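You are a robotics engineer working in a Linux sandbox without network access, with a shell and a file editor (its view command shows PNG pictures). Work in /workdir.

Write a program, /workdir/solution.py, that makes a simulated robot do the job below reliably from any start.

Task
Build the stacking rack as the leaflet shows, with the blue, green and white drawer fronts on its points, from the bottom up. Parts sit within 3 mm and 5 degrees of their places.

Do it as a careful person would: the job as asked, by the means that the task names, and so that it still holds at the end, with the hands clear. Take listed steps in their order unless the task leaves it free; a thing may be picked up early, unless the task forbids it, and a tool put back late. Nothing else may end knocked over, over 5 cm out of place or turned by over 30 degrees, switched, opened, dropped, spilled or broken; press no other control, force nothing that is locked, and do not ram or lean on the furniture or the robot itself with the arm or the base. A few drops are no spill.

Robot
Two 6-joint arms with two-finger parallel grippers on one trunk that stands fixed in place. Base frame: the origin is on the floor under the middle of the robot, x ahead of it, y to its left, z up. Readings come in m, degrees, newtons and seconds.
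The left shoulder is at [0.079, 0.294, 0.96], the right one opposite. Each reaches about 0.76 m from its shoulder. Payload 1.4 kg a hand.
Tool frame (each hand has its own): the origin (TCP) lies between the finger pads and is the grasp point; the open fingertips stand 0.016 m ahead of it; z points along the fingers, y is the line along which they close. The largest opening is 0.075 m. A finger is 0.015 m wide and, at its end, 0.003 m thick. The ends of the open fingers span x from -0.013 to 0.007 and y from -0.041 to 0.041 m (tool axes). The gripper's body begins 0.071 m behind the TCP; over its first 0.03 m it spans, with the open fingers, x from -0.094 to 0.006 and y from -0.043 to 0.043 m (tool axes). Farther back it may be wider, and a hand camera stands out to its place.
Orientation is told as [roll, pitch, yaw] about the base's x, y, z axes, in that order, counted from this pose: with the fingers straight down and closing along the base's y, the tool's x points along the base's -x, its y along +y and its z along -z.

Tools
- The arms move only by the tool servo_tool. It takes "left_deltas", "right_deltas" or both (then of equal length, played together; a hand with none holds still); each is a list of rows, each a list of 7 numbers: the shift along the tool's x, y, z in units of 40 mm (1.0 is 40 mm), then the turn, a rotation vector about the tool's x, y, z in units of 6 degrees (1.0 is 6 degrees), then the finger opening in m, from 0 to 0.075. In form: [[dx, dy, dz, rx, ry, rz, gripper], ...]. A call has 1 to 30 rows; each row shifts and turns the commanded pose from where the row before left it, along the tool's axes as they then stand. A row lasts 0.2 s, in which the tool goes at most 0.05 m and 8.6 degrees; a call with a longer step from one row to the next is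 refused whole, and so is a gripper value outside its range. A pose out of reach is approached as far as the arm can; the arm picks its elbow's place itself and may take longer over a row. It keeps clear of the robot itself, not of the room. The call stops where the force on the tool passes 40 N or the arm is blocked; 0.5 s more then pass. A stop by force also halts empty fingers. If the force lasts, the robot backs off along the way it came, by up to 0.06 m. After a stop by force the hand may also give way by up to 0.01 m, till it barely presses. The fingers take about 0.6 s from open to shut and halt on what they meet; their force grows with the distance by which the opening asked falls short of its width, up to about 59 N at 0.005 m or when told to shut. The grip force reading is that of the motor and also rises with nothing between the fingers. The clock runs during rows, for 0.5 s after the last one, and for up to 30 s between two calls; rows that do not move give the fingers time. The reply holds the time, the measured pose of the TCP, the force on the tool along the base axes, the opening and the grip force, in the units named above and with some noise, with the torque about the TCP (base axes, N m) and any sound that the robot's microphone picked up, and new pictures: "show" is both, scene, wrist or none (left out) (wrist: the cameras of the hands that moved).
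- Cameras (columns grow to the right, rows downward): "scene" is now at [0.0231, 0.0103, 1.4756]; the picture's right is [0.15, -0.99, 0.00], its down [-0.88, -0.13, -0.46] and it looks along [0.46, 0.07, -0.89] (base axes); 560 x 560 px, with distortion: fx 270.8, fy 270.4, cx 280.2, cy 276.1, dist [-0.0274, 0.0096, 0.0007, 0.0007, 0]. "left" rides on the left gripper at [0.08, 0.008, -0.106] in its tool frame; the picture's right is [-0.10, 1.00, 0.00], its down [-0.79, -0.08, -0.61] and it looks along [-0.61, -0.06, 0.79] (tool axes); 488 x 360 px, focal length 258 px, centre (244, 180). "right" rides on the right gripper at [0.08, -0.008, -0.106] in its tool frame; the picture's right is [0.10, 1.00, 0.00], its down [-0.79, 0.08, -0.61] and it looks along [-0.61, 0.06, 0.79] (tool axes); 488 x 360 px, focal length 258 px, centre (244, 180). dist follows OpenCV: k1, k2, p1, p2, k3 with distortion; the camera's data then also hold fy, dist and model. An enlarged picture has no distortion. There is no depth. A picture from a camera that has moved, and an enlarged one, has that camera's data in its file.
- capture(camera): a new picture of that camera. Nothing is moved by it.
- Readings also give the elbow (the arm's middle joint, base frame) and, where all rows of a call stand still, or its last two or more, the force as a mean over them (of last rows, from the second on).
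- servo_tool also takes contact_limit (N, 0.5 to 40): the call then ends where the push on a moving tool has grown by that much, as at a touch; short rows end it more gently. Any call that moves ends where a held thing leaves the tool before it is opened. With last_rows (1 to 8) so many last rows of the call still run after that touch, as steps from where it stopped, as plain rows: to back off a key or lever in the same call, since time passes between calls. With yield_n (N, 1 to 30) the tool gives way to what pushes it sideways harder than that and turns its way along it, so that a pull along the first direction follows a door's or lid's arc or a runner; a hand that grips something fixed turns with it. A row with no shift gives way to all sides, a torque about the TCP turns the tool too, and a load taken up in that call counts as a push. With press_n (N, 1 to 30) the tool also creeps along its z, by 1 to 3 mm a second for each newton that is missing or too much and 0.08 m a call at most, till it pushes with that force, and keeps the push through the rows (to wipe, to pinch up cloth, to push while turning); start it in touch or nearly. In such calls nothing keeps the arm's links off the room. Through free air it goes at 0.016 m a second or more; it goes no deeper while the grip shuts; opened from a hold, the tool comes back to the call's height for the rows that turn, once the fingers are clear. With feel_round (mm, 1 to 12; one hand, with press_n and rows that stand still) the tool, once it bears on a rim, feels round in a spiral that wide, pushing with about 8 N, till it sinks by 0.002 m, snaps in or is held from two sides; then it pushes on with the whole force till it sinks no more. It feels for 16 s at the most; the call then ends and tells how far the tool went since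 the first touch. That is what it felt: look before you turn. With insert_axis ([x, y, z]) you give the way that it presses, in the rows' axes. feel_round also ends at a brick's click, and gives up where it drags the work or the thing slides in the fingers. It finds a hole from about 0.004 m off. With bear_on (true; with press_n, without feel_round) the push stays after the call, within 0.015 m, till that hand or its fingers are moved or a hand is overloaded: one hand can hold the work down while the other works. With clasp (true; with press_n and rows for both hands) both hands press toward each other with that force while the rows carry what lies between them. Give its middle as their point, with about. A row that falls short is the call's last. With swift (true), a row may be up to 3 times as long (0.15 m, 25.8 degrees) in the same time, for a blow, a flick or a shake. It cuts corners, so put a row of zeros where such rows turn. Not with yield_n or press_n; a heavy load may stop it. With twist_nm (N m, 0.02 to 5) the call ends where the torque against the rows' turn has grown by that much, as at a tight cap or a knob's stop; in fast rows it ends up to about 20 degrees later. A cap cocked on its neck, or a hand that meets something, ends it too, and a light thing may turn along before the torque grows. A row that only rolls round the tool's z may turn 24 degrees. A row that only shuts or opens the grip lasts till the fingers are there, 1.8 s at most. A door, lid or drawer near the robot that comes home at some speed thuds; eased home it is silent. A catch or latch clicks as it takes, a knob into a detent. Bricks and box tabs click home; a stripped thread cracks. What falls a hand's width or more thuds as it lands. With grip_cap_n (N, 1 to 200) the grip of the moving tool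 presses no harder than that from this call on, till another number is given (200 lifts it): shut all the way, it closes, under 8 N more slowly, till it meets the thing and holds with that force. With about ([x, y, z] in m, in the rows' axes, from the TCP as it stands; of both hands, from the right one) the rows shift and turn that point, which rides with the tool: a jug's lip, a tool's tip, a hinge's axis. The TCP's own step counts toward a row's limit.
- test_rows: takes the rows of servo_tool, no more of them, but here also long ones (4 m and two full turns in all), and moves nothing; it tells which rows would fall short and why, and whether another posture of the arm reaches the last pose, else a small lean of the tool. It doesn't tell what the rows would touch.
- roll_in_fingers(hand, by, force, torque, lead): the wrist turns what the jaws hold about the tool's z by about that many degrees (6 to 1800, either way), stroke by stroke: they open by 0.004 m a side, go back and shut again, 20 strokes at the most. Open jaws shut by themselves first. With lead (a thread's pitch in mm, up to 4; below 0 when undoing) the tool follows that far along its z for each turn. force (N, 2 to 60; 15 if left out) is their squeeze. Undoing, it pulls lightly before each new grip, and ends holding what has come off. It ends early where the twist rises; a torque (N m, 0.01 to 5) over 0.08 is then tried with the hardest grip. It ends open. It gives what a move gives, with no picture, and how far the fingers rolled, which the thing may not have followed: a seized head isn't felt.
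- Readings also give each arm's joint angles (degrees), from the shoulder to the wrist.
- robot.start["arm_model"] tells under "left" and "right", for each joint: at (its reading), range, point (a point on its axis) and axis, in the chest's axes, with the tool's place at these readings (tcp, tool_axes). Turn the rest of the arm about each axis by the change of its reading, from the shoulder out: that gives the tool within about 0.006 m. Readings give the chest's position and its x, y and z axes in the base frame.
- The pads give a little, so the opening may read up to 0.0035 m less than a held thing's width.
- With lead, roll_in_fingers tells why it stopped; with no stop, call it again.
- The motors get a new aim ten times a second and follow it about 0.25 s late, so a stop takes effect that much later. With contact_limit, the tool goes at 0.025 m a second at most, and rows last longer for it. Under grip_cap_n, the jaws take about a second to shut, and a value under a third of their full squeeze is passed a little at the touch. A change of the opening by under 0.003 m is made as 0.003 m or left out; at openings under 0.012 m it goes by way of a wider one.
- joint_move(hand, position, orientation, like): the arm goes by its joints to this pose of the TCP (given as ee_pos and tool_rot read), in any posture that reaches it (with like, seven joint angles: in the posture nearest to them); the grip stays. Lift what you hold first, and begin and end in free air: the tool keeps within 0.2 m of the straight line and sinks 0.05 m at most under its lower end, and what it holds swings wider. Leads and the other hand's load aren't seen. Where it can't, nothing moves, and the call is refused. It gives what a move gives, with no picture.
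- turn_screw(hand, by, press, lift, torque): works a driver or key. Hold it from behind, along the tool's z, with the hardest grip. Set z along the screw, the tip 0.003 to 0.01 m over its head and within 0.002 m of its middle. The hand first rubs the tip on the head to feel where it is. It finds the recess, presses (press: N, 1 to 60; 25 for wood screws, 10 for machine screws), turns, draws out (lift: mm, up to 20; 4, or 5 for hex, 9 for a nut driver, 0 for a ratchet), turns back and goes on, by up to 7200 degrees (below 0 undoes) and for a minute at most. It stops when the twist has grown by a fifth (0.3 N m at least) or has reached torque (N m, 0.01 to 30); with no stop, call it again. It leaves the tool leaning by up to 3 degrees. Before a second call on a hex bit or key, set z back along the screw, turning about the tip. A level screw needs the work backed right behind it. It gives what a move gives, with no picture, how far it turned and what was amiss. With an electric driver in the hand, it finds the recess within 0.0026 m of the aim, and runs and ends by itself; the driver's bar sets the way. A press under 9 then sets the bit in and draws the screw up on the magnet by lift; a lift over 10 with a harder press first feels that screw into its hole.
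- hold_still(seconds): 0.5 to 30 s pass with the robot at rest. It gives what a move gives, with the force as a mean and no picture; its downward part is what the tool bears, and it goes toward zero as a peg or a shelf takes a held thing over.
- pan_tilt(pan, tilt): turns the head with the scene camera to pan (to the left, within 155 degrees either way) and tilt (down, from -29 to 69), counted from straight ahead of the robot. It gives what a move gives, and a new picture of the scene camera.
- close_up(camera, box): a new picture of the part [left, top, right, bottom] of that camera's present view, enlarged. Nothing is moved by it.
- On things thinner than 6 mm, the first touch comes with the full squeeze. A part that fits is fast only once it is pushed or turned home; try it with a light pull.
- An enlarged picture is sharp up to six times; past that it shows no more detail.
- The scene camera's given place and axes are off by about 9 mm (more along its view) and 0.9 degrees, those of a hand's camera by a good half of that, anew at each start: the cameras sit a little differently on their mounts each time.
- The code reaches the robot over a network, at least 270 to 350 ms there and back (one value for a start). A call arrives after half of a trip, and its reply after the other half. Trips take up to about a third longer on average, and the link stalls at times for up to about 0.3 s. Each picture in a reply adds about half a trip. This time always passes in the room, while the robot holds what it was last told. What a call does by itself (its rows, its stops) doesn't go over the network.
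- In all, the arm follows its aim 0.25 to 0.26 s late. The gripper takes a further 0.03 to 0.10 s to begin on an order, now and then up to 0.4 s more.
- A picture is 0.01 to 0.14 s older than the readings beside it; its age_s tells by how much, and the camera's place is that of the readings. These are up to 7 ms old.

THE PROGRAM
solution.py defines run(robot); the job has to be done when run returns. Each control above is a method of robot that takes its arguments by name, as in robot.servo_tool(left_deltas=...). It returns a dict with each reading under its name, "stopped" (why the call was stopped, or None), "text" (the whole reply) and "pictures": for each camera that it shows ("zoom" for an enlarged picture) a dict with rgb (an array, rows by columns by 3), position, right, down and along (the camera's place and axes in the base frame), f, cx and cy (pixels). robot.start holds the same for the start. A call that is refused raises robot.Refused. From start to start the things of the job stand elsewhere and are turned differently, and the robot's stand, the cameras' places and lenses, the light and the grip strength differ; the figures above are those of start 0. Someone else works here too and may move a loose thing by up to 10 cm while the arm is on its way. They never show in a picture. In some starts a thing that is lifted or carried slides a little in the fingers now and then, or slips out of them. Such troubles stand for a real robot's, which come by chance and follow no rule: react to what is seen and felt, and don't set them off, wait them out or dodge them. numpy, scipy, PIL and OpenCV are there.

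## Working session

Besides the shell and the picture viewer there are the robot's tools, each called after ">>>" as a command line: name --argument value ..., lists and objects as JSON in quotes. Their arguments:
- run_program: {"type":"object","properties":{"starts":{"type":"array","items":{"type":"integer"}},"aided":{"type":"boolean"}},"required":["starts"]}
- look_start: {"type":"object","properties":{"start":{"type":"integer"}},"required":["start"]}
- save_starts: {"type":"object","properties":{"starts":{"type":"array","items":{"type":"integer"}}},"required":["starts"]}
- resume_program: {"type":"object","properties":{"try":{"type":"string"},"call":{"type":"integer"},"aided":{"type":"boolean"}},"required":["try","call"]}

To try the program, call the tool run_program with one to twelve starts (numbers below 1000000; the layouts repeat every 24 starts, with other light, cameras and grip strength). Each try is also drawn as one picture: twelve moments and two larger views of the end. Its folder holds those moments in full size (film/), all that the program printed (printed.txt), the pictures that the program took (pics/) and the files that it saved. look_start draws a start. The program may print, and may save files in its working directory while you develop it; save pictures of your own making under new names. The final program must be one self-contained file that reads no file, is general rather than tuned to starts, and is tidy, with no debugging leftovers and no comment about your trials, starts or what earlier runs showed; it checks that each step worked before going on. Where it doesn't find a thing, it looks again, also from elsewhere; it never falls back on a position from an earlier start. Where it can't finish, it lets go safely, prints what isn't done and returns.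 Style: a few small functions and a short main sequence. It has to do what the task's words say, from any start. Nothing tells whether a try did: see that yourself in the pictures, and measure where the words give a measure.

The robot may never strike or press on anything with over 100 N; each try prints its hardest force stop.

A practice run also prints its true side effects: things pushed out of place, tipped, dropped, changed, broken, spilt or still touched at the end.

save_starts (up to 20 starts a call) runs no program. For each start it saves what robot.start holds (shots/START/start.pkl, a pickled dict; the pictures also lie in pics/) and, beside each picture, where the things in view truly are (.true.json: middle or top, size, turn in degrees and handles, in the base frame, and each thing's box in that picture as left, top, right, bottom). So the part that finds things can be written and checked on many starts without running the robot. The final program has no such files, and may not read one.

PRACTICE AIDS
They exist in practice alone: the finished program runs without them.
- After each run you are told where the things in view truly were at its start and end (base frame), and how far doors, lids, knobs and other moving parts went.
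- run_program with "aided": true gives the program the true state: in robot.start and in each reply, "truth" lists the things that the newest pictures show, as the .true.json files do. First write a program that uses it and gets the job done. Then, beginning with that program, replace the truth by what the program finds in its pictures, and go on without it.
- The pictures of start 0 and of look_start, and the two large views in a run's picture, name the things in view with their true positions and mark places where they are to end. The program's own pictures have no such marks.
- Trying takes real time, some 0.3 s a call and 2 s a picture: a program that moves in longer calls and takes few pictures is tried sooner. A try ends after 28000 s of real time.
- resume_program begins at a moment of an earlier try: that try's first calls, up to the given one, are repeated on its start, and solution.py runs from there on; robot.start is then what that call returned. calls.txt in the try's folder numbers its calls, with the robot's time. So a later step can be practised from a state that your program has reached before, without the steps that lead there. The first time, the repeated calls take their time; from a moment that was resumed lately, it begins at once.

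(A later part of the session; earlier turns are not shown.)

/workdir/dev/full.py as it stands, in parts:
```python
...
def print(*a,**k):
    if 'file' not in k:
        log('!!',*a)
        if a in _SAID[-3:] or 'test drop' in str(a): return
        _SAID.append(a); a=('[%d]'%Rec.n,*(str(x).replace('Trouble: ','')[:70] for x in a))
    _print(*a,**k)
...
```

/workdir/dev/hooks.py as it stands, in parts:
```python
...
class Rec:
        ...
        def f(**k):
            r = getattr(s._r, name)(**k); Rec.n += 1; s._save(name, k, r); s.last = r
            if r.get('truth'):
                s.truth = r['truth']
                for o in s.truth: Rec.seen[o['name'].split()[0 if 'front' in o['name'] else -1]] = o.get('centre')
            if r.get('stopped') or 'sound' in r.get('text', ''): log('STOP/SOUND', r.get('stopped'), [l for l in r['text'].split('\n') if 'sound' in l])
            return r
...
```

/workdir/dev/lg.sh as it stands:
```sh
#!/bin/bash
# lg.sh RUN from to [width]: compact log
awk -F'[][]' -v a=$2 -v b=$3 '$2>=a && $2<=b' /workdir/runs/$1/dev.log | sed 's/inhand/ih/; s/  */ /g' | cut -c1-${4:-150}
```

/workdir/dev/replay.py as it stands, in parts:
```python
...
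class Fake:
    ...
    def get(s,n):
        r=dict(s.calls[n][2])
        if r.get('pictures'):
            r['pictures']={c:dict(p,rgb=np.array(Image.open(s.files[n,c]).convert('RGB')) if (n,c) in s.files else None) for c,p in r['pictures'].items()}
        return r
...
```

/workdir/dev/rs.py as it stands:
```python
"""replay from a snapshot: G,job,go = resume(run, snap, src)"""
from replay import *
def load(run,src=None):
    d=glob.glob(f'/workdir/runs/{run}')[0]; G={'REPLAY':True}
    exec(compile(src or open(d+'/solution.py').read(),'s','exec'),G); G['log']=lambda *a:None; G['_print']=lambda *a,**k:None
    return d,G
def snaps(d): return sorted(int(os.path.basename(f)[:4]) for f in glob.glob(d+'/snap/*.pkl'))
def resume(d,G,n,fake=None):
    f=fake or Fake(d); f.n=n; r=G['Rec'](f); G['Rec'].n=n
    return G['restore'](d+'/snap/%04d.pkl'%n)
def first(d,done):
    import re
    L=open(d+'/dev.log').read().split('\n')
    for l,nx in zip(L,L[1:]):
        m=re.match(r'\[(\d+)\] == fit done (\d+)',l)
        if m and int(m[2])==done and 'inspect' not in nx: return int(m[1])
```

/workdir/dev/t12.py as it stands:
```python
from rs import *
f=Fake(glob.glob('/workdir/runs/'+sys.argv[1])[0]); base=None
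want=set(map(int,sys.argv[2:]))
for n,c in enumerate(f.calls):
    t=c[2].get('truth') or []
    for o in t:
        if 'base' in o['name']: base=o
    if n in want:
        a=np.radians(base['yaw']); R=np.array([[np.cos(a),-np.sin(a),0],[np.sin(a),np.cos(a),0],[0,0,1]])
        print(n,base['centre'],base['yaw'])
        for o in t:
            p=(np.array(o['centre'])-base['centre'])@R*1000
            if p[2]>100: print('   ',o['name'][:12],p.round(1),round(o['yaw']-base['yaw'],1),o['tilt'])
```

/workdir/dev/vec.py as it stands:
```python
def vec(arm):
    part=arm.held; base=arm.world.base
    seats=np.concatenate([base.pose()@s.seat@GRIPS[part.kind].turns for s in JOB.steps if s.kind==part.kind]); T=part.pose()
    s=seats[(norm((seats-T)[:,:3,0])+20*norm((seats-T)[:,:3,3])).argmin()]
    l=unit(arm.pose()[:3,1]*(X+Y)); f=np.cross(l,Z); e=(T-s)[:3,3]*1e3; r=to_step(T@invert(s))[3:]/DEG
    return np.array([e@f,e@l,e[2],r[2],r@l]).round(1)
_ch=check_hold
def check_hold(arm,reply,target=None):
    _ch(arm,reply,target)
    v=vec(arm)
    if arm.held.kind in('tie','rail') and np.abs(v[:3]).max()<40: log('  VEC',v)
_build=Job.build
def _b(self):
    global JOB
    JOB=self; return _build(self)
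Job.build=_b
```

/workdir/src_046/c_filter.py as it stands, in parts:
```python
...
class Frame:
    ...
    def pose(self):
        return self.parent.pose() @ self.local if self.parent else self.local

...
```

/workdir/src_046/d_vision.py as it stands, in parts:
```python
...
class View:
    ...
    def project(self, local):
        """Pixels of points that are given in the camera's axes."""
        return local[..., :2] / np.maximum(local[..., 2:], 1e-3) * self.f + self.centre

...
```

```bash
cd /workdir/src; cat i_hands.py
```

```text
# ---------------------------------------------------------------- taking and putting

NUDGED = spread(6, 6, 0.2, 0.1, 0.1, 4)
SLID = spread(6, 1.5, 6, 2, 7, 3)
RESTING = spread(1.5, 1.5, 0.1, 0.05, 0.05, 1.5)
UNSURE = spread(1, 1, 3, 1.5, 1.5, 0.7)
RAISED = spread(0.5, 0.5, 6, 2, 2, 0.3)
PINNED = spread(0.35, 0.35, 0.2, 0.15, 0.15, 0.2)
DRAGGED = spread(12, 12, 0.1, 0.05, 0.05, 8)

# Ahead, aside and up: where to aim try by try.
FEELERS = np.array([[0, 0, 0], [0, 0, 0], [2.5, 0, 0], [0, 2, 0], [0, -2, 0], [-2.5, 0, 0]]) * MM
# A search for pins: circles that shrink, with a wag about the upright axis.
SPIRAL = np.array([shift(*turn(2, i * 45 * DEG)[:3, 0] * size * 6.5 * MM)
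                   @ turn(2, np.sin(i * 72 * DEG) * size * 2.5 * DEG) for i, size in enumerate(np.linspace(1, 0, 21))])
HOOKING = 20 * MM   # how far under its place a hook is aimed, so that it stays on


def approach(arm, tool, height, opening=None):
    """Travels to a place well above the tool pose, and takes a picture there."""
    arm.travel(arm.nearest(shift(z=height) @ tool), opening)
    return arm.picture()


def withdraw(arm, height):
    """Goes straight up, and takes a picture there."""
    arm.rise(height)
    return arm.picture()


def check_place(arm, reply, part, doubt=NUDGED, anyhow=False):
    """Looks at a part that is not held, and at everything else in sight. With anyhow, it may lie on any face."""
    share = arm.look(reply, {part: part.doubt(doubt)}).get(part, 0)
    if anyhow and lies_otherwise(arm.world, arm.view(reply), part, share, arm.fingers()):
        raise Trouble(f'the {part.name} lies otherwise than it seemed')
    if share < 0.5:
        part.misses += 2
        arm.world.vacant += [part.pose()] * part.slides()
        raise Trouble(f'the {part.name} is not where it was expected')


def check_hold(arm, reply, target=None):
    """Looks at the held part, which may have slid, and at what it is to go onto. The table takes it unseen."""
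    part, world = arm.held, arm.world
    world.belief.loosen(part, part.carry(spread(0.4, 0.1, 0.4, 0.1, 0.3, 0.15), arm.pose()))
    shares = arm.look(reply, {part: part.carry(SLID, arm.pose())})
    if arm.width < 3 * MM or (shares.get(part, 1) < 0.45 and target is not world.table):
        raise Trouble(f'the {part.name} has slipped')
    below = [share for other, share in shares.items() if target in (other, other.parent)]
    if isinstance(target, Part) and below and np.mean(below) < 0.5:
        target.misses += 2
        raise Trouble(f'the {target.name} is not where it was expected')
    if target is world.base and shares.get(world.plate(), 1) < 0.45:
        raise Trouble(f'the {world.plate().name} has been shifted')


def reach_for(hold, part, opening, tolerance=1.8 * MM):
    """Brings the fingers down to the hold's entry pose on the part."""
    def entry():
        return part.pose() @ hold.entry

    def miss():
        way = (arm.pose() - entry())[:3, 3]
        return norm(np.cross(way, up)), way @ up

    arm, up = hold.arm, -entry()[:3, 2] if hold.grips.rests else Z
    doubt = LEANING if part.parent is arm.world.base else NUDGED
    check_place(arm, approach(arm, entry(), 0.07, opening), part, doubt, anyhow=True)
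    for learning in (1.0, 0.6, 0.5, 0.5):
        check_place(arm, arm.hover(shift(*0.022 * up) @ entry(), learning), part)
        if miss()[0] < tolerance and abs(miss()[1] - 0.022) < 3 * MM:
            break
    if miss()[0] > GAPE / 2:
        raise Trouble(f'the fingers cannot be brought to the {part.name}')
    arm.plumb(entry(), 0.022, 0, 6 * MM, up=up)
    if miss()[1] > 1.5 * MM:
        arm.plumb(entry(), 0, -min(miss()[1], 5 * MM), 0.01, up=up)


def clasp(hold, part):
    """Shuts the fingers on the part. Gives its pose in the tool's axes."""
    arm = hold.arm
    reach_for(hold, part, hold.span + GAPE)
    sits = invert(arm.pose()) @ part.pose() @ hold.entry @ invert(hold.pose)
    sits[1, 3] = invert(hold.pose)[1, 3]
    arm.grip(0.0)
    if not hold.width - 5 * MM < arm.width < hold.width + 3 * MM:
        arm.grip(hold.span + GAPE)
        raise Trouble(f'the fingers missed the {part.name}')
    return sits


def draw_out(arm):
    """If a fitted front overhangs the held part, slides the part clear of it by the shortest free way."""
    part, world, rise = arm.held, arm.world, np.outer(np.arange(4, 50, 4) * MM, Z)
    fronts = Solids(other.planned() for other in world.known() if other.kind == 'front' and other.step)
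    if fronts.distance(apply(shift(*rise.T) @ part.pose(), part.shape.edges[:, :3]), 0.01).min() > -MM:
        return
    ways = np.outer(np.arange(1, 7) * 0.015, turn(2, np.arange(0, 360, 30) * DEG)[:, :3, 0]).reshape(-1, 1, 3)
    slides = ways * np.linspace(0, 1, 8)[:, None] + rise[0]
    moves = shift(*np.moveaxis(np.concatenate([slides, ways + rise], 1), -1, 0))
    gaps = world.clearance(place_balls(moves, arm.balls(arm.q, arm.width, arm.load())), world.solids(part)).min(-1)
    best = (norm(ways[:, 0]) + 3 * np.maximum(8 * MM - gaps, 0).sum(-1)).argmin()
    arm.drive(arm.nearest(shift(*slides[best].T) @ arm.pose()))


def take(hold, part):
    """Grips the part, lifts it, and checks how it sits in the fingers."""
    arm, sits = hold.arm, clasp(hold, part)
    part.attach(arm, arm.pose() @ sits, spread(2, 0.7, 2, 1, 1.5, 1.5), arm.pose())
    arm.held, arm.grips = part, hold.grips
    draw_out(arm)
    check_hold(arm, withdraw(arm, 0.015 if arm.world.covered(part) else 0.04))


def misfit(part, seat):
    """How far the part's ends are from the seat: sideways, and in height."""
    misses = part.ends(part.pose()) - part.ends(seat)
    return norm(misses[:, :2]).max(), misses[:, 2].max()


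def best_turn(arm, seat, descent):
    """Of the held part's equal poses at the seat, the one that suits the arm best."""
    part, world = arm.held, arm.world
    turns = GRIPS[part.kind].turns
    tools = shift(z=descent.drop) @ seat @ turns @ invert(part.local)
    q = arm.joints(tools)
    room = np.minimum(arm.room(q), arm.room(arm.joints(shift(z=descent.above - descent.drop) @ tools)) + 2 * DEG)
    costs = np.where(room > -2 * DEG, np.exp(-np.maximum(room, -2 * DEG) / (4 * DEG)) * 2, np.inf)
    gaps = world.clearance(arm.balls(q, arm.width + descent.gape), Solids(map(Part.planned, world.known(part))))
    costs += np.where(gaps.min(1) > -2.5 * MM, np.exp(-np.maximum(gaps, 0) / (6 * MM)).mean(1) * 30, np.inf)
    costs[((seat @ turns)[..., 0] @ part.pose()[:, 0] < 0) & world.covered(part)] = np.inf
    if not np.isfinite(costs.min()):
        raise Trouble(f'the {part.name} cannot be brought to its place as it is held')
    return turns[costs.argmin()]


def line_up(arm, frame, seat, descent):
    """Holds the part right above the seat, by sight."""
    for learning in (1.0, 0.6, 0.5, 0.4, 0.4, 0.4):
        goal = frame.pose() @ seat @ invert(arm.held.local)
        check_hold(arm, arm.hover(shift(z=descent.above) @ goal, learning), frame)
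        aside, height = misfit(arm.held, frame.pose() @ seat)
        if aside < descent.tolerance and abs(height - descent.above) < 3 * MM:
            return
    if aside > descent.tolerance + 4 * MM:
        raise Trouble(f'the {arm.held.name} cannot be lined up')


def sink(arm, frame, aim, seat, descent):
    """Goes down to the aim, and tells whether the part has arrived.

    One with two holes first bears lightly on its pins, and is circled there till they slip in.
    """
    def under(limit):
        aside, height = misfit(arm.held, frame.pose() @ seat)
        return aside < descent.slack and height < limit

    def lower(start, end):
        check_hold(arm, arm.plumb(place @ hand, start, end, 3 * MM, show=True), frame)

    place, hand, end = frame.pose() @ aim, invert(arm.held.local), descent.drop - descent.push
    touch, entered = descent.threading or (end, descent.limit)
    lower(descent.above, touch)
    centre = touch * Z
    for _ in range(4 * bool(descent.threading)):
        if not under(entered):
            centre -= 0.6 * (arm.held.pose() - frame.pose() @ aim)[:3, 3] * (X + Y) + 1.5 * MM * Z
            check_hold(arm, arm.drive(arm.joints(shift(*centre) @ place @ SPIRAL @ hand), show=True), frame)
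    if touch > end and under(entered):
        lower(touch, end)
    return under(descent.limit)


def put(arm, frame, seat, descent):
    """Lowers the held part onto a seat that is given in the frame's axes. Gives the seat as it was met.

    Before each try a rail or tie is held off to the outside, where the camera can see the pins.
    """
    part = arm.held
    seat = seat @ best_turn(arm, frame.pose() @ seat, descent)
    outside = shift(*0.025 * unit(seat[:3, 3] * (X + Y)) * (descent.pinned and part.kind != 'post'))
    for feeler in FEELERS[:descent.tries] * descent.pinned:
        check_hold(arm, approach(arm, frame.pose() @ outside @ seat @ invert(part.local), descent.sight), frame)
        aim = shift(*arm.level_axes() @ feeler @ frame.pose()[:3, :3]) @ seat
        line_up(arm, frame, aim, descent)
        if sink(arm, frame, aim, seat, descent):
            return seat
        check_hold(arm, withdraw(arm, descent.above - misfit(part, frame.pose() @ seat)[1] + 0.01), frame)
        arm.world.belief.loosen(frame, spread(1, 1, 0, 0, 0, 0.5) * isinstance(frame, Part))
    raise Trouble(f'the {part.name} does not go home')


def release(arm, frame, seat, descent):
    """Opens the fingers, draws them up, and looks for the part at the seat. One that had fallen is sought anew."""
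    part = arm.held
    cov, doubt = (RAISED, 4 * UNSURE) if descent.pinned else (RESTING, 4 * RESTING)
    arm.grip(arm.width + max(descent.gape + 2 * MM, 3.5 * MM))
    arm.held = None
    part.attach(frame, frame.pose() @ seat, cov, upright(frame.pose() @ seat))
    if arm.grips.rests:
        part.found = False
        arm.rise(0.028, -arm.pose()[:3, 2])
        arm.rise(0.04)
    else:
        check_place(arm, withdraw(arm, 0.055), part, doubt)


def set_down(arm, spot):
    """Puts the held part on the table. A spot that it cannot be lowered onto is shunned from then on."""
    world, part, descent = arm.world, arm.held, DESCENTS['table']
    part.laid = True
    try:
        seat = put(arm, world.table, invert(world.table.pose()) @ spot, descent)
    except Trouble:
        world.shunned = np.r_[world.shunned, ground(part.shape, spot[None], 0)]
        raise
    release(arm, world.table, seat, descent)


def let_go(arm):
    """Lowers the held part onto whatever is under it, and opens the fingers."""
    part = arm.held
    points = apply(shift(z=-np.arange(0, 0.4, 4 * MM)) @ part.pose(), part.shape.edges[:, :3])
    gaps = np.minimum(points[..., 2] - arm.world.table.pose()[2, 3], arm.world.solids(part).distance(points, 0.07))
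    depths = np.arange((gaps.min(1) < 0).argmax() + 1) * 4 * MM
    with contextlib.suppress(Trouble):
        arm.drive(arm.nearest(shift(z=-depths) @ arm.pose()))
    arm.grip(arm.width + GAPE)
    part.attach(arm.world.base, part.pose(), LEANING / 4, upright(part.pose()))
    arm.held = None
    arm.rise(0.055)


def press(hold, part, seat):
    """Pushes a part that hangs on its pins down to the seat, with shut fingers."""
    arm = hold.arm
    reach_for(hold, part, 0.0)
    arm.plumb(part.pose() @ hold.entry, 0, -misfit(part, seat)[1] - 12 * MM, 4 * MM)
    part.attach(part.parent, seat, RAISED, seat)
    arm.rise(0.01)
    check_place(arm, withdraw(arm, 0.055), part, 4 * UNSURE)
    part.misses = 2


def drag(hold, part, poses):
    """Slides the part over the table. The joints give under the load, so the aim leads by as much."""
    arm, table = hold.arm, hold.arm.world.table
    tools = poses @ invert(poses[0]) @ part.pose()
    sits = clasp(hold, part)
    way = arm.joints(tools @ invert(sits))
    count = 1 + int(norm((poses[-1] - poses[0])[:3, 3]) / 0.05)
    path = np.concatenate([way[:1], *(np.linspace(a, b, count + 1)[1:] for a, b in zip(way, way[1:])), way[[-1, -1]]])
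    try:
        for a, b in zip(path, path[1:]):
            arm.drive(np.linspace(a, b, 3)[1:])
            arm.lag *= 0.93
            arm.learn(arm.pose(b), 0.7, (0.06, 8 * DEG))
    finally:
        arm.lag = np.zeros(6)
        arm.drive([arm.q])
        pose = arm.world.levelled(arm.pose() @ sits)
        part.attach(table, pose, DRAGGED, pose)
        arm.grip(hold.span + 2 * GAPE)
    arm.rise(0.1)
    part.misses = 2


def tow(arm, rail, point, heading, way):
    """Hooks the held tie over one of the rail's points, bears down on it, and pulls the rail along the way."""
    hook = put(arm, rail, invert(rail.pose()) @ hook_pose(rail.pose(), point, heading), DESCENTS['hook'])
    tool, end = rail.pose() @ hook @ invert(arm.held.local), trail(rail.pose(), point, way, 0.16)[-1]
    arm.drive(arm.joints(shift(z=-np.linspace(0.25, 1, 4) * HOOKING) @ tool))
    along = np.outer(np.linspace(0, 1, 2 + int(norm(way) / (6 * MM))), way)
    arm.drive(arm.joints(shift(*(along - HOOKING * Z).T) @ tool))
    rail.attach(arm.world.table, end, spread(4, 4, 0.1, 0.05, 0.05, 15), upright(end @ shift(*point)))
    arm.rise(0.055)
```

```bash
cd /workdir/dev; ./lg.sh 047_start394 95 232 | cut -c1-220 | head -120; python3 t12.py 047_start394 110 190 200 280 | grep -i -E "rail|base|call" | head -40
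```

```text
[95] see cam1.1mm/0.12 ba0:0.93 ra9:0.91 gr2:0.91 bl1:0.95 *ra11:0.94
[95] misfit 0.1 0.3
[95] == fit done 1
[95] >> clasp left ra8 cost 0.3 skew 0 pitch 34 at [ 0.53 -0.06 0.74] grip [-4. 0. 20.] head -0 t=223
[97] see cam2.0mm/0.44 ra7:0.86 po12:0.92 ra10:0.90 po17:0.83 po19:0.92 po18:0.97 po16:0.84 po15:0.82 *ra8:0.91
[98] see cam0.8mm/0.20 ra10:0.89 ra7:0.94 po18:0.98 po19:0.96 po12:0.85 po17:0.88 po16:0.96 ra6:0.78 *ra8:0.90
[99] see cam0.3mm/0.10 ra10:0.90 po18:0.95 po19:0.96 ra7:0.91 po12:0.93 po16:0.91 po17:0.89 ra6:0.74 *ra8:0.86
[103] see cam1.0mm/0.18 ra10:0.92 ra7:0.94 po12:0.92 po18:0.97 po17:0.94 po19:0.92 ra6:0.85 po15:0.91 *ra8:0.88 ih [ 0.7 0.3 -0.1 0.1 -0.1 -0.1]
[103] >> put ra8 [0.42 0.28 0.76] t=243
[104] !! DROP ra8 [0.43 0.28 0.86] from rack 0.08
[105] !! Trouble: the left arm fell short: test drop.
[107] == survey done 1
[114] see cam0.3mm/0.02 ba0:0.86 ti4:0.90 ra9:0.91 ra6:0.92 ra7:0.91 ti5:0.87 wh3:0.97 ra10:0.86 bl1:0.97 gr2:0.95 po15:0.76 po14:0.81 po17:0.81 po13:
[114] == seek done 1
[120] see cam0.8mm/0.53 ti4:0.84 bl1:0.97 ba0:0.82 gr2:0.98 ra9:0.86 wh3:0.99 ra11:0.93
[126] see cam0.5mm/0.25 gr2:0.98 bl1:0.99 ra9:0.89 ti4:0.82
[132] see cam0.3mm/0.32 ti4:0.85 bl1:0.97 gr2:0.96 ba0:0.83 ra9:0.88 wh3:1.00
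[138] see cam0.4mm/0.20 ba0:0.91 ra9:0.86 ra11:0.90 bl1:0.97 gr2:0.98 ti4:0.81 wh3:1.00
[144] see cam1.0mm/0.41 ba0:0.89 ra11:0.92 ra10:0.92 ra9:0.86 ti5:0.82 po15:0.78 po17:0.81
[150] see cam0.8mm/0.31 ra9:0.87 ba0:0.90 ra11:0.90 bl1:0.97 gr2:0.98 ti4:0.82
[156] see cam0.6mm/0.28 ra10:0.85 ra9:0.82 ra11:0.92 ba0:0.78 po15:0.80 po18:0.85 po13:0.83 po14:0.83 po12:0.86
[162] see cam0.7mm/0.32 ra9:0.89 ra6:0.84 ra10:0.87 ba0:0.90 po16:0.86 po18:0.89 po19:0.81 po17:0.85 po12:0.90 ra7:0.83 ra11:0.87 po15:0.86
[168] see cam0.7mm/0.09 ra10:0.83 ra11:0.88 ra9:0.83 ba0:0.80 po15:0.85 po13:0.81 po12:0.84 po16:0.79 po17:0.82 po18:0.84 po19:0.78 po14:0.86
[175] see cam2.4mm/0.56 ba0:0.70 ra10:0.87 ra7:0.83 ti5:0.81 ra9:0.90 ra11:0.91 po12:0.78 po17:0.81 po15:0.83 po19:0.82 po16:0.80
[181] see cam3.4mm/1.34 ra9:0.90 ra7:0.81 ra10:0.71 ra6:0.70 ba0:0.87 ra11:0.90 po15:0.84 po16:0.78 po18:0.79 po19:0.85 po13:0.84 po14:0.81 po12:0.80
[187] see cam0.3mm/0.19 ba0:0.82 ra7:0.84 ra10:0.84 ra11:0.92 ti5:0.73 ra9:0.91 po17:0.84 po12:0.84 po16:0.81 po19:0.81 po15:0.80
[187] >> ADOPT ra8 0.80/9 lean [0.41 0.28 0.78] tilt 133
[187] == fit done 1
[187] misfit 13.5 22.7
[187] misfit 13.5 22.7
[188] >> clasp left ra8 cost 1.5 skew 0 pitch 57 at [0.41 0.28 0.78] grip [-6. 19. 6.] head -0 t=378
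[190] see cam2.2mm/0.61 ba0:0.87 bl1:0.96 gr2:0.95 ra11:0.93 wh3:0.99 ra9:0.76 *ra8:0.43
[190] !! Trouble: the rail is not where it was expected.
[191] == survey done 1
[198] see cam0.1mm/0.00 ba0:0.84 ti4:0.91 ra9:0.93 ra6:0.92 ra7:0.92 ti5:0.87 wh3:0.97 ra10:0.86 bl1:0.97 gr2:0.95 po15:0.76 po14:0.81 po17:0.80 ra11:
[198] >> ADOPT ra8 0.89/11 lean [0.38 0.3 0.77] tilt 82
[198] == fit done 1
[198] misfit 45.7 14.6
[198] misfit 45.7 14.6
[198] >> clasp left ra8 cost 1.4 skew 0 pitch 33 at [0.38 0.3 0.77] grip [-2. 20. 6.] head -0 t=0
[200] see cam1.0mm/0.12 ba0:0.79 bl1:0.97 wh3:0.97 ra11:0.91 ra9:0.79 gr2:0.89 ti4:0.97 *ra8:0.47
[200] !! Trouble: the rail is not where it was expected.
[201] == survey done 1
[208] see cam0.1mm/0.00 ba0:0.84 ti4:0.91 ra9:0.91 ra6:0.92 ra7:0.91 ti5:0.87 wh3:0.97 ra10:0.87 bl1:0.97 gr2:0.95 po15:0.76 po14:0.82 po17:0.81 ra11:
[208] >> ADOPT ra8 0.91/10 lean [0.38 0.3 0.77] tilt 85
[208] == fit done 1
[208] misfit 47.2 11.7
[208] misfit 47.2 11.7
[208] >> clasp left ra8 cost 1.4 skew 0 pitch 29 at [0.38 0.3 0.77] grip [-2. 20. 6.] head -0 t=0
[210] see cam0.9mm/0.17 ba0:0.82 bl1:0.97 wh3:0.98 ra11:0.88 gr2:0.86 ra9:0.74 ti4:0.98 *ra8:0.46
[210] !! Trouble: the rail is not where it was expected.
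[211] == survey done 1
[218] see cam0.1mm/0.00 ba0:0.82 ti4:0.91 ra9:0.93 ra6:0.92 ra7:0.91 ti5:0.88 wh3:0.97 ra10:0.86 bl1:0.97 gr2:0.95 po15:0.76 po14:0.82 po17:0.79 ra11:
[218] >> ADOPT ra8 0.84/10 lean [0.39 0.29 0.78] tilt 88
[218] == fit done 1
[218] misfit 32.5 29.0
[218] misfit 32.5 29.0
[218] >> clasp left ra8 cost 1.5 skew 0 pitch 10 at [0.39 0.29 0.78] grip [64. 20. 6.] head -63 t=0
[220] see cam0.3mm/0.07 ba0:0.79 ra11:0.80 wh3:0.99 bl1:0.98 gr2:0.85 ti5:0.91 *ra8:0.51
[220] >> ADOPT ra8 0.85/12 lean [0.39 0.29 0.78] tilt 89
[220] !! Trouble: the rail lies otherwise than it seemed.
[221] == survey done 1
[228] see cam0.1mm/0.00 ba0:0.82 ti4:0.92 ra9:0.92 ra6:0.92 ra7:0.91 ti5:0.87 wh3:0.97 ra10:0.86 bl1:0.97 gr2:0.95 po15:0.76 po14:0.81 po17:0.78 ra11:
[228] == fit done 1
[228] misfit 35.8 26.9
[228] misfit 35.8 26.9
[228] >> clasp left ra8 cost 1.1 skew 0 pitch 7 at [0.39 0.29 0.78] grip [-0. 19. 6.] head -0 t=0
[230] see cam0.8mm/0.10 ba0:0.90 ra9:0.87 ra11:0.81 wh3:0.98 bl1:0.97 ti4:0.93 gr2:0.93 *ra8:0.21
[230] !! Trouble: the rail is not where it was expected.
[231] == survey done 1
```

```bash
cd /workdir/dev; cat t12.py | head -30; SC=1.4 COLS=2 RAW=1 python3 rv.py '047*394' 190 200 220 230 2>&1 | tail -3
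```

```text
from rs import *
f=Fake(glob.glob('/workdir/runs/'+sys.argv[1])[0]); base=None
want=set(map(int,sys.argv[2:]))
for n,c in enumerate(f.calls):
    t=c[2].get('truth') or []
    for o in t:
        if 'base' in o['name']: base=o
    if n in want:
        a=np.radians(base['yaw']); R=np.array([[np.cos(a),-np.sin(a),0],[np.sin(a),np.cos(a),0],[0,0,1]])
        print(n,base['centre'],base['yaw'])
        for o in t:
            p=(np.array(o['centre'])-base['centre'])@R*1000
            if p[2]>100: print('   ',o['name'][:12],p.round(1),round(o['yaw']-base['yaw'],1),o['tilt'])
```

View /workdir/v/a.png

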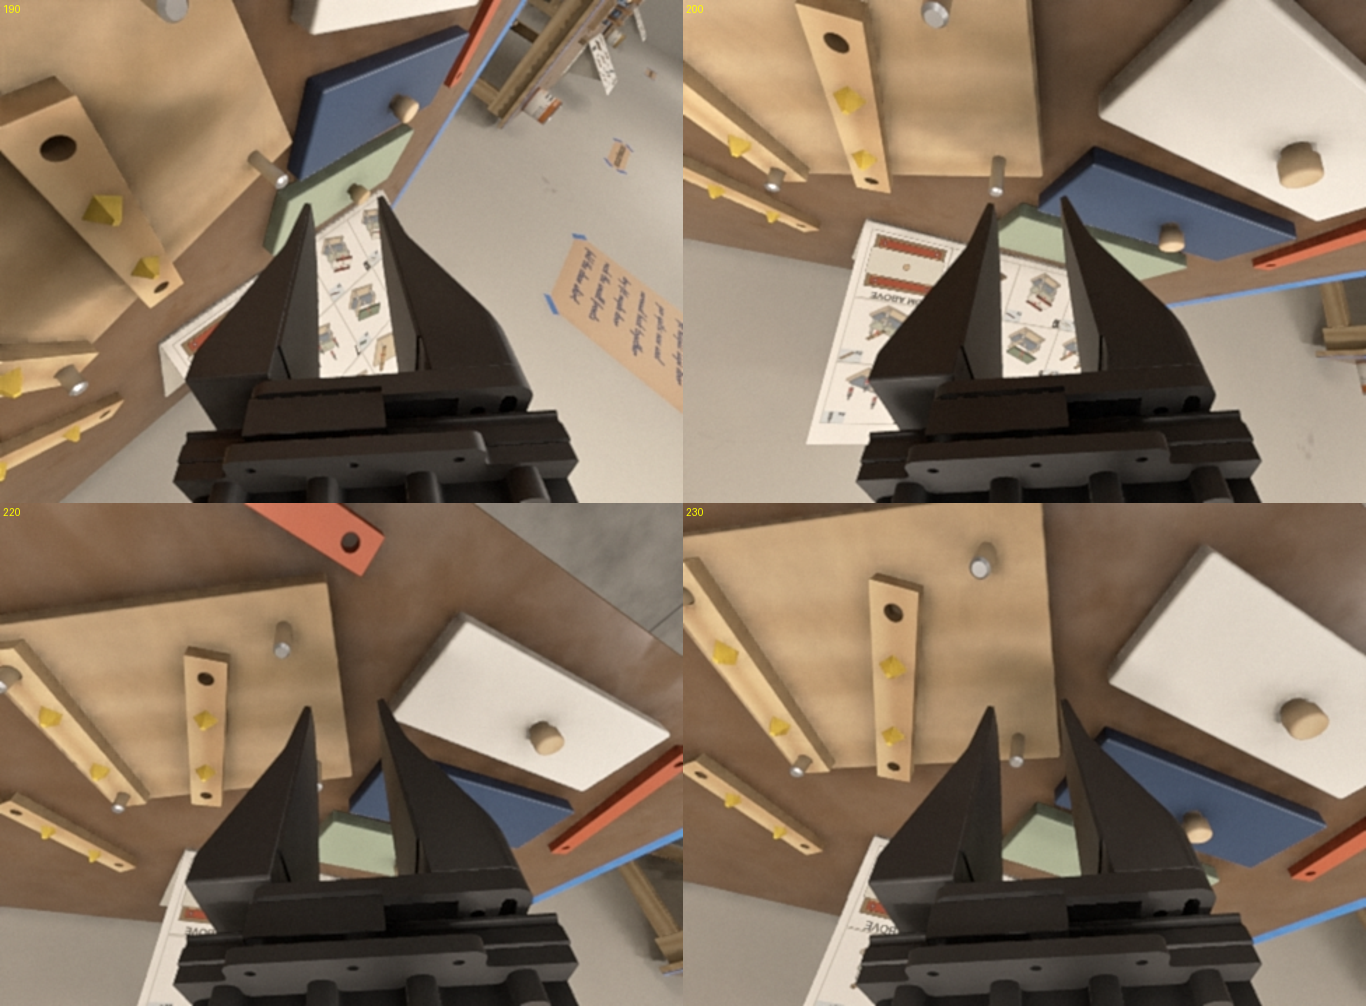

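```bash
cd /workdir/src; cat b_shapes.py; cat ../dev/t18.py; cat ../dev/t14.py; cat ../dev/rs.py
```

```text
# ---------------------------------------------------------------- the parts' shapes (mm)
# An edge is sampled in rows of: point, tangent, the normals of its two faces, and a radius that
# is not zero only where it is the outline of a round surface, whose place depends on the view.
# A solid is a row of: centre, half sizes, and the radius that rounds it as seen from above.

def edge_line(a, b, normal_a=0 * Z, normal_b=0 * Z):
    count = max(2, int(norm(np.subtract(b, a)) / 4))
    points = np.linspace(a, b, count + 2)[1:-1]
    return np.c_[points * MM, np.tile(np.r_[unit(np.subtract(b, a)), normal_a, normal_b, 0], (count, 1))]


def rounded(edges, radius):
    """The outlines of the surfaces that lie at the radius around the edges."""
    return [edge + side * radius * MM * np.eye(13)[12] for edge in edges for side in (-1, 1)]


def frustum_edges(foot, top):
    """The edges between two four-cornered outlines that run anticlockwise."""
    foot, top = np.array(foot, float), np.array(top, float)
    sides = unit(np.cross(np.roll(foot, -1, 0) - foot, top - foot))
    return [edge for i in range(4) for edge in (edge_line(foot[i - 1], foot[i], -Z, sides[i - 1]),
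                                                edge_line(top[i - 1], top[i], Z, sides[i - 1]),
                                                edge_line(foot[i], top[i], sides[i - 1], sides[i]))]


def slab_edges(length, width, height, inset=0.0):
    corners = np.array([[1, 1, 0], [-1, 1, 0], [-1, -1, 0], [1, -1, 0]]) * [length / 2 - inset, width / 2 - inset, 0]
    return frustum_edges(corners + inset * Z, corners + (height - inset) * Z)


def ring_edge(x, y, z, radius, slope_a, slope_b):
    """A circle between two faces; a slope is the angle of a face's normal above the horizon."""
    angles = np.linspace(0, 2 * np.pi, int(8 + 1.6 * radius), endpoint=False)
    out = np.c_[np.cos(angles), np.sin(angles), 0 * angles]
    normals = [out * np.cos(slope * DEG) + Z * np.sin(slope * DEG) for slope in (slope_a, slope_b)]
    return np.c_[(out * radius + [x, y, z]) * MM, np.cross(Z, out), normals[0], normals[1], 0 * angles]


def barrel_edges(x, y, low, high, radius):
    return rounded([edge_line((x, y, low), (x, y, high))], radius)


def pin_edges(x, y, low, high):
    return [*barrel_edges(x, y, low, high - 2, 5), ring_edge(x, y, high - 1.7, 5, 0, 45),
            ring_edge(x, y, high, 3.3, 90, 90)]


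def point_edges(x):
    corners = np.array([X, Y, -X, -Y])
    return frustum_edges(8.1 * corners + [x, 0, 12], 1.7 * corners + [x, 0, 22])


def hole_edges(x):
    return [ring_edge(x, 0, 12, 5.4, 90, 90), ring_edge(x, 0, 0, 5.4, -90, -90)]


def slab(length, width, height):
    return [0, 0, height / 2, length / 2, width / 2, height / 2, 0]


def rod(x, y, low, high, radius):
    return [x, y, (low + high) / 2, 0, 0, (high - low) / 2, radius]


class Shape:
    """The solids and edges of a kind of part, and balls that cover its body."""

    def __init__(self, solids, edges):
        self.solids, self.edges = np.array(solids) * MM, np.concatenate(edges)
        half = self.solids[0, 3:5] + self.solids[0, 6]
        counts = np.ceil(half / (15 * MM)).astype(int)
        x, y = (np.linspace(-1, 1, 2 * n + 1)[1::2] * size for n, size in zip(counts, half))
        z = np.arange(6 * MM, 2 * self.solids[0, 5], 26 * MM)
        self.ground = np.array([[*centre, (half / counts).max()] for centre in itertools.product(x, y, z)])


def tipped(axis, angle, middle, height):
    """The pose of a part that has tipped over about the axis, with its middle at that height."""
    return shift(z=height * MM) @ turn(axis, angle * DEG) @ shift(z=-middle * MM)


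PINS = [(x, y) for x in (-85, 85) for y in (-64, 64)]
POINTS = (-28.5, 28.5)
SHAPES = {
    'base': Shape([slab(230, 176, 20), *(rod(x, y, 20, 48, 5) for x, y in PINS)],
                  [*rounded(slab_edges(230, 176, 20, 2), 2),
                   *(edge for x, y in PINS for edge in pin_edges(x, y, 20, 48))]),
    'rail': Shape([slab(158, 26, 12), *(rod(x, 0, 12, 22, 5) for x in POINTS)],
                  [*slab_edges(158, 26, 12), *hole_edges(-64), *hole_edges(64),
                   *(edge for x in POINTS for edge in point_edges(x))]),
    'tie': Shape([slab(200, 25, 12)], [*slab_edges(200, 25, 12), *hole_edges(-85), *hole_edges(85)]),
    'post': Shape([rod(0, 0, 0, 62, 11), rod(0, 0, 62, 90, 5)],
                  [*barrel_edges(0, 0, 0, 62, 11), ring_edge(0, 0, 0, 11, -90, 0), ring_edge(0, 0, 19, 11, 0, 0),
                   ring_edge(0, 0, 62, 11, 0, 90), *pin_edges(0, 0, 62, 90)]),
    'front': Shape([slab(240, 90, 18), rod(0, 0, 18, 42, 11)],
                   [*rounded(slab_edges(240, 90, 18, 2), 2), *rounded([ring_edge(0, 0, 38.2, 7.9, 0, 90)], 3),
                    *barrel_edges(0, 0, 29, 39, 10.9), ring_edge(0, 0, 18, 8, 0, 0)]),
}
TIPPED = {'rail': [tipped(0, angle, 6, height)
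                   for angle, height in ((90, 13), (-90, 13), (138.5, 13), (-138.5, 13), (180, 16))],
          'tie': [tipped(0, 90, 6, 12.5)], 'post': [tipped(1, angle, 31, 11) for angle in (90, -90)]}
"""spy on detect: RUN from to srcdir"""
from rs import *
a,b=int(sys.argv[2]),int(sys.argv[3]); os.environ['UPTO']=str(b)
src=(''.join(open(f).read() for f in sorted(glob.glob('/workdir/%s/*.py'%sys.argv[4]))))+''.join(open(f).read() for f in('hooks.py','full.py','vec.py'))
d,G=load(sys.argv[1],src); G['log']=lambda *x:G['Rec'].n>=a and 'see' not in x[0] and print(G['Rec'].n,*[str(y)[:110] for y in x])
S=G['Search']
def wrap(n):
    f=getattr(S,n)
    def g(s,place,rest):
        o=f(s,place,rest)
        if G['Rec'].n>=a and o.share>.55: print('   ',n,(G['invert'](s.world.base.pose())@place)[:3,3].round(3),'->',(G['invert'](s.world.base.pose())@o.pose)[:3,3].round(3),'%.2f %.0f'%(o.share,o.weight),'rested',s.rested(o.pose,0) is not None,'unex',s.unexplained(G['apply'](o.pose,s.shape.solids[:1,:3]),[s.name]))
        return o
    setattr(S,n,g)
wrap('flat'); wrap('leaning')
u=S.unexplained
def un(s,m,al):
    o=u(s,m,al)
    if G['Rec'].n>=a and sys._getframe(1).f_code.co_name=='<genexpr>': print('  place',G['apply'](G['invert'](s.world.base.pose()),m).round(3),o,s.ground[G['cells'](m)])
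    return o
S.unexplained=un
job=resume(d,G,max(s for s in snaps(d) if s<=a)); G['JOB']=job
try: job.build()
except End: pass
from rs import *
a,b=int(sys.argv[2]),int(sys.argv[3]); os.environ['UPTO']=str(b)
src=(''.join(open(f).read() for f in sorted(glob.glob('/workdir/%s/*.py'%sys.argv[4]))))+''.join(open(f).read() for f in('hooks.py','full.py','vec.py'))
d,G=load(sys.argv[1],src); G['log']=lambda *x:G['Rec'].n>=a and print(G['Rec'].n,*[str(y)[:110] for y in x])
V=G['View']; fit=V.fit; U=np.array([.001]*3+[np.pi/180]*3)
def spy(s,pose,points,tangents,cov,scov):
    o=fit(s,pose,points,tangents,cov,scov)
    if G['Rec'].n in eval(os.environ.get('AT','()')): print('     ',len(points),'%.2f'%o[0],(o[1]/U).round(1),'sd',(np.sqrt(np.diag(cov))/U).round(1))
    return o
V.fit=spy
job=resume(d,G,max(s for s in snaps(d) if s<=a)); G['JOB']=job
try: job.build()
except End: pass
"""replay from a snapshot: G,job,go = resume(run, snap, src)"""
from replay import *
def load(run,src=None):
    d=glob.glob(f'/workdir/runs/{run}')[0]; G={'REPLAY':True}
    exec(compile(src or open(d+'/solution.py').read(),'s','exec'),G); G['log']=lambda *a:None; G['_print']=lambda *a,**k:None
    return d,G
def snaps(d): return sorted(int(os.path.basename(f)[:4]) for f in glob.glob(d+'/snap/*.pkl'))
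def resume(d,G,n,fake=None):
    f=fake or Fake(d); f.n=n; r=G['Rec'](f); G['Rec'].n=n
    return G['restore'](d+'/snap/%04d.pkl'%n)
def first(d,done):
    import re
    L=open(d+'/dev.log').read().split('\n')
    for l,nx in zip(L,L[1:]):
        m=re.match(r'\[(\d+)\] == fit done (\d+)',l)
        if m and int(m[2])==done and 'inspect' not in nx: return int(m[1])
```

```bash
cd /workdir/dev; ls ../runs/047_start394/snap | head -30; cat replay.py fake.py | head -80
```

```text
0030.pkl
0044.pkl
0077.pkl
0095.pkl
0187.pkl
0198.pkl
0208.pkl
0218.pkl
0228.pkl
0238.pkl
0248.pkl
0258.pkl
0268.pkl
0278.pkl
"""replay.py RUN [experiment files] ; env SHOW=call numbers, QUIET"""
from lib import *
import numpy as np
class End(BaseException): pass
class Fake:
    class Refused(Exception): pass
    def __init__(s,d):
        s.d=d;f=open(d+'/calls.pkl','rb');s.calls=[]
        try:
            while 1: s.calls.append(pickle.load(f))
        except (EOFError,pickle.UnpicklingError): pass
        s.files={}
        for cam in ('left','right','scene','zoom'):
            files=sorted(glob.glob(f'{d}/pics/*_{cam}.png'),key=lambda f:int(os.path.basename(f).split('_')[0])); ns=[(n,cam) for n,c in enumerate(s.calls) if cam in (c[2].get('pictures') or {})]
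            s.files.update(zip(ns[::-1],files[::-1]) if len(files)!=len(ns) else zip(ns,files))
        s.n=0;s.start=s.get(0);s.strict=True
    def get(s,n):
        r=dict(s.calls[n][2])
        if r.get('pictures'):
            r['pictures']={c:dict(p,rgb=np.array(Image.open(s.files[n,c]).convert('RGB')) if (n,c) in s.files else None) for c,p in r['pictures'].items()}
        return r
    def __getattr__(s,name):
        def f(**k):
            s.n+=1
            if s.n>=len(s.calls) or s.n>int(os.environ.get('UPTO',1e9)): raise End
            if s.calls[s.n][0]!=name or set(k)!=set(s.calls[s.n][1]) or k.get('show')!=s.calls[s.n][1].get('show'): print('DIVERGED at',s.n,name,s.calls[s.n][0]); raise End
            return s.get(s.n)
        return f
def replay(run,src=None,on_view=None,quiet=False):
    d=glob.glob(f'/workdir/runs/{run}')[0]; G={'REPLAY':True,'ON_VIEW':on_view and (lambda *a:on_view(G,*a))}
    exec(compile(src or open(d+'/solution.py').read(),'solution.py','exec'),G)
    if quiet: G['log']=lambda *a:None
    try: G["run"](Fake(d))
    except Exception as e: print("TROUBLE",repr(e))
    except End: pass
    return G
if __name__=='__main__':
    show=[int(x) for x in os.environ.get('SHOW','').split()];ims=[];lab=[]
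    if show: os.environ.setdefault('UPTO',str(max(show)))
    def on_view(G,world,view,balls,out):
        if G['Rec'].n in show:
            sc=float(os.environ.get('SC',1.6)); lab.append(G['Rec'].n)
            if view.size[0]<600:
                b=(np.array(eval(os.environ.get('BOX','(0,0,488,360)')))*sc).astype(int); ims.append(overlay(G,world,view,balls,sc,out)[b[1]:b[3],b[0]:b[2]])
            else:
                z=float(os.environ.get('HZ',1.5)); o=overlay(G,world,view,balls,z,out) if not os.environ.get('RAW') else np.array(Image.fromarray(view.rgb).resize((int(1800*z),int(1200*z)),Image.BICUBIC))
                at=world.base.pose()[:3,3]+[0,0,.1] if not os.environ.get('AT') else np.array(eval(os.environ['AT']))
                u,v=(view.project(G['apply'](G['invert'](view.camera.pose()),at[None]))[0]*z).astype(int); w,h=int(244*sc),int(180*sc)
                ims.append(o[max(v-h,0):v+h,max(u-w,0):u+w])
    src=source()+''.join(open('/workdir/dev/'+f).read() for f in sys.argv[2:]) if len(sys.argv)>2 else None
    replay(sys.argv[1],src,on_view,bool(os.environ.get('QUIET',show)))
    if ims: mont(ims,'/workdir/v/a.png',min(len(ims),int(os.environ.get('COLS',2))),1,lab)
class _All(dict):
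    def get(s,k,d=None): return 1.0
EVENTS=[];NCALL=[0]
def _drive(self,path,opening=None,rest=1,show=False):
    NCALL[0]+=1
    if len(path): self.q=self.allowed(np.array(path[-1]))
    if opening is not None: self.opening=opening; self.width=opening if opening>0 else getattr(self,'want',0)
    return {}
check_hold=lambda *a:None
Arm.drive=_drive; Arm.look=lambda *a,**k:_All()
def _hover(self,goal,learning): return self.drive([self.joints(goal)])
Arm.hover=_hover
Job.survey=lambda self:None
def _wrap(name,text):
    f=globals()[name]
    def g(*a,**k):
        EVENTS.append(text(*a,**k)); return f(*a,**k)
    globals()[name]=g
def _t(hold,part):
    hold.arm.want=hold.width; return '%s:%s(%.1f%s)'%(hold.arm.side[0].upper(),tag(part),hold.cost,'s'*int(hold.span>hold.width))
_wrap('clasp',_t); _wrap('set_down',lambda arm,spot:'>table'); _wrap('pull',lambda arm,rail,p,h,way:'>PULL %s %.2f'%(tag(rail),norm(way)))
_wrap('drag',lambda hold,part,P:(lambda goal:'DRAG %.2f %d'%(norm((goal-part.pose())[:3,3]),(bearing(goal[:,0])-bearing(part.pose()[:,0]))/DEG))(P[-1]))
def _survey(self,latest=()):
    for p in self.world.parts: p.misses=0
Job.survey=_survey
Arm.plumb=lambda self,goal,start,end,step,show=False:self.drive([self.joints(shift(z=end)@goal)])
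_wrap('topple',lambda hold,part:'TOPPLE '+tag(part))
Arm.view=lambda *a:None
```

```bash
cd /workdir/dev; cat > hv.py <<'E'
"""head view of a run at a call, with the world of a snapshot"""
from rs import *
def source_of(d): return ''.join(open(f).read() for f in sorted(glob.glob('/workdir/%s/*.py'%d)))+''.join(open(f).read() for f in('hooks.py','full.py','vec.py'))
def headview(run,last,snap,srcdir='src'):
    d,G=load(run,source_of(srcdir)); f=Fake(d)
    job=resume(d,G,snap,f); G['JOB']=job
    class R:
        n=last-6
        def close_up(s,**k): s.n+=1; return f.get(s.n)
    pic=G['mosaic'](R(),'scene',(0,185,370),(90,275),190,190)
    return G,job,G['View'](pic,job.head)
E
cat > t20.py <<'E'
from hv import *
import cv2
G,job,view=headview(sys.argv[1],int(sys.argv[2]),int(sys.argv[3]))
w=job.world
t=G['top_view'](view,w.table.pose()[2,3]+float(sys.argv[4]))
i,j=G['cells'](w.base.pose()[:3,3]); t=np.nan_to_num(t[max(i-50,0):i+50,j-50:j+50])
row=[cv2.cvtColor(cv2.resize(((t[...,k]-lo)/(hi-lo)*255).clip(0,255).astype(np.uint8),(400,400),interpolation=cv2.INTER_NEAREST),cv2.COLOR_GRAY2BGR) for k,(lo,hi) in enumerate(((-.5,1),(-.6,.9),(-.2,.4)))]
u,v=view.project(G['apply'](G['invert'](view.camera.pose()),w.base.pose()[None,:3,3]))[0].astype(int)
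row.append(view.rgb[max(v-200,0):v+200,u-200:u+200,::-1])
k=np.unravel_index(t[...,2].argmax(),t.shape[:2]); print(t[k[0]-2:k[0]+3,k[1]-2:k[1]+3].round(2).transpose(2,0,1))
cv2.imwrite('/workdir/v/a.png',np.hstack(row))
E
python3 t20.py 047_start394 114 187 0.037
```

```text
[[[ 0.57  0.32  0.31  0.4   0.48]
  [ 0.5   0.22  0.23  0.35  0.39]
  [ 0.37  0.21  0.22  0.37  0.39]
  [ 0.47  0.34  0.3   0.37  0.42]
  [ 0.6   0.57  0.43  0.57  0.5 ]]

 [[-0.02  0.3   0.5   0.33  0.11]
  [ 0.11  0.57  0.72  0.59  0.42]
  [ 0.31  0.68  0.77  0.6   0.5 ]
  [ 0.12  0.42  0.62  0.61  0.37]
  [-0.08  0.01  0.27  0.29  0.18]]

 [[ 0.05  0.19  0.29  0.21  0.1 ]
  [ 0.11  0.33  0.4   0.34  0.26]
  [ 0.21  0.39  0.42  0.35  0.29]
  [ 0.12  0.26  0.36  0.36  0.23]
  [ 0.03  0.07  0.18  0.22  0.13]]]
```

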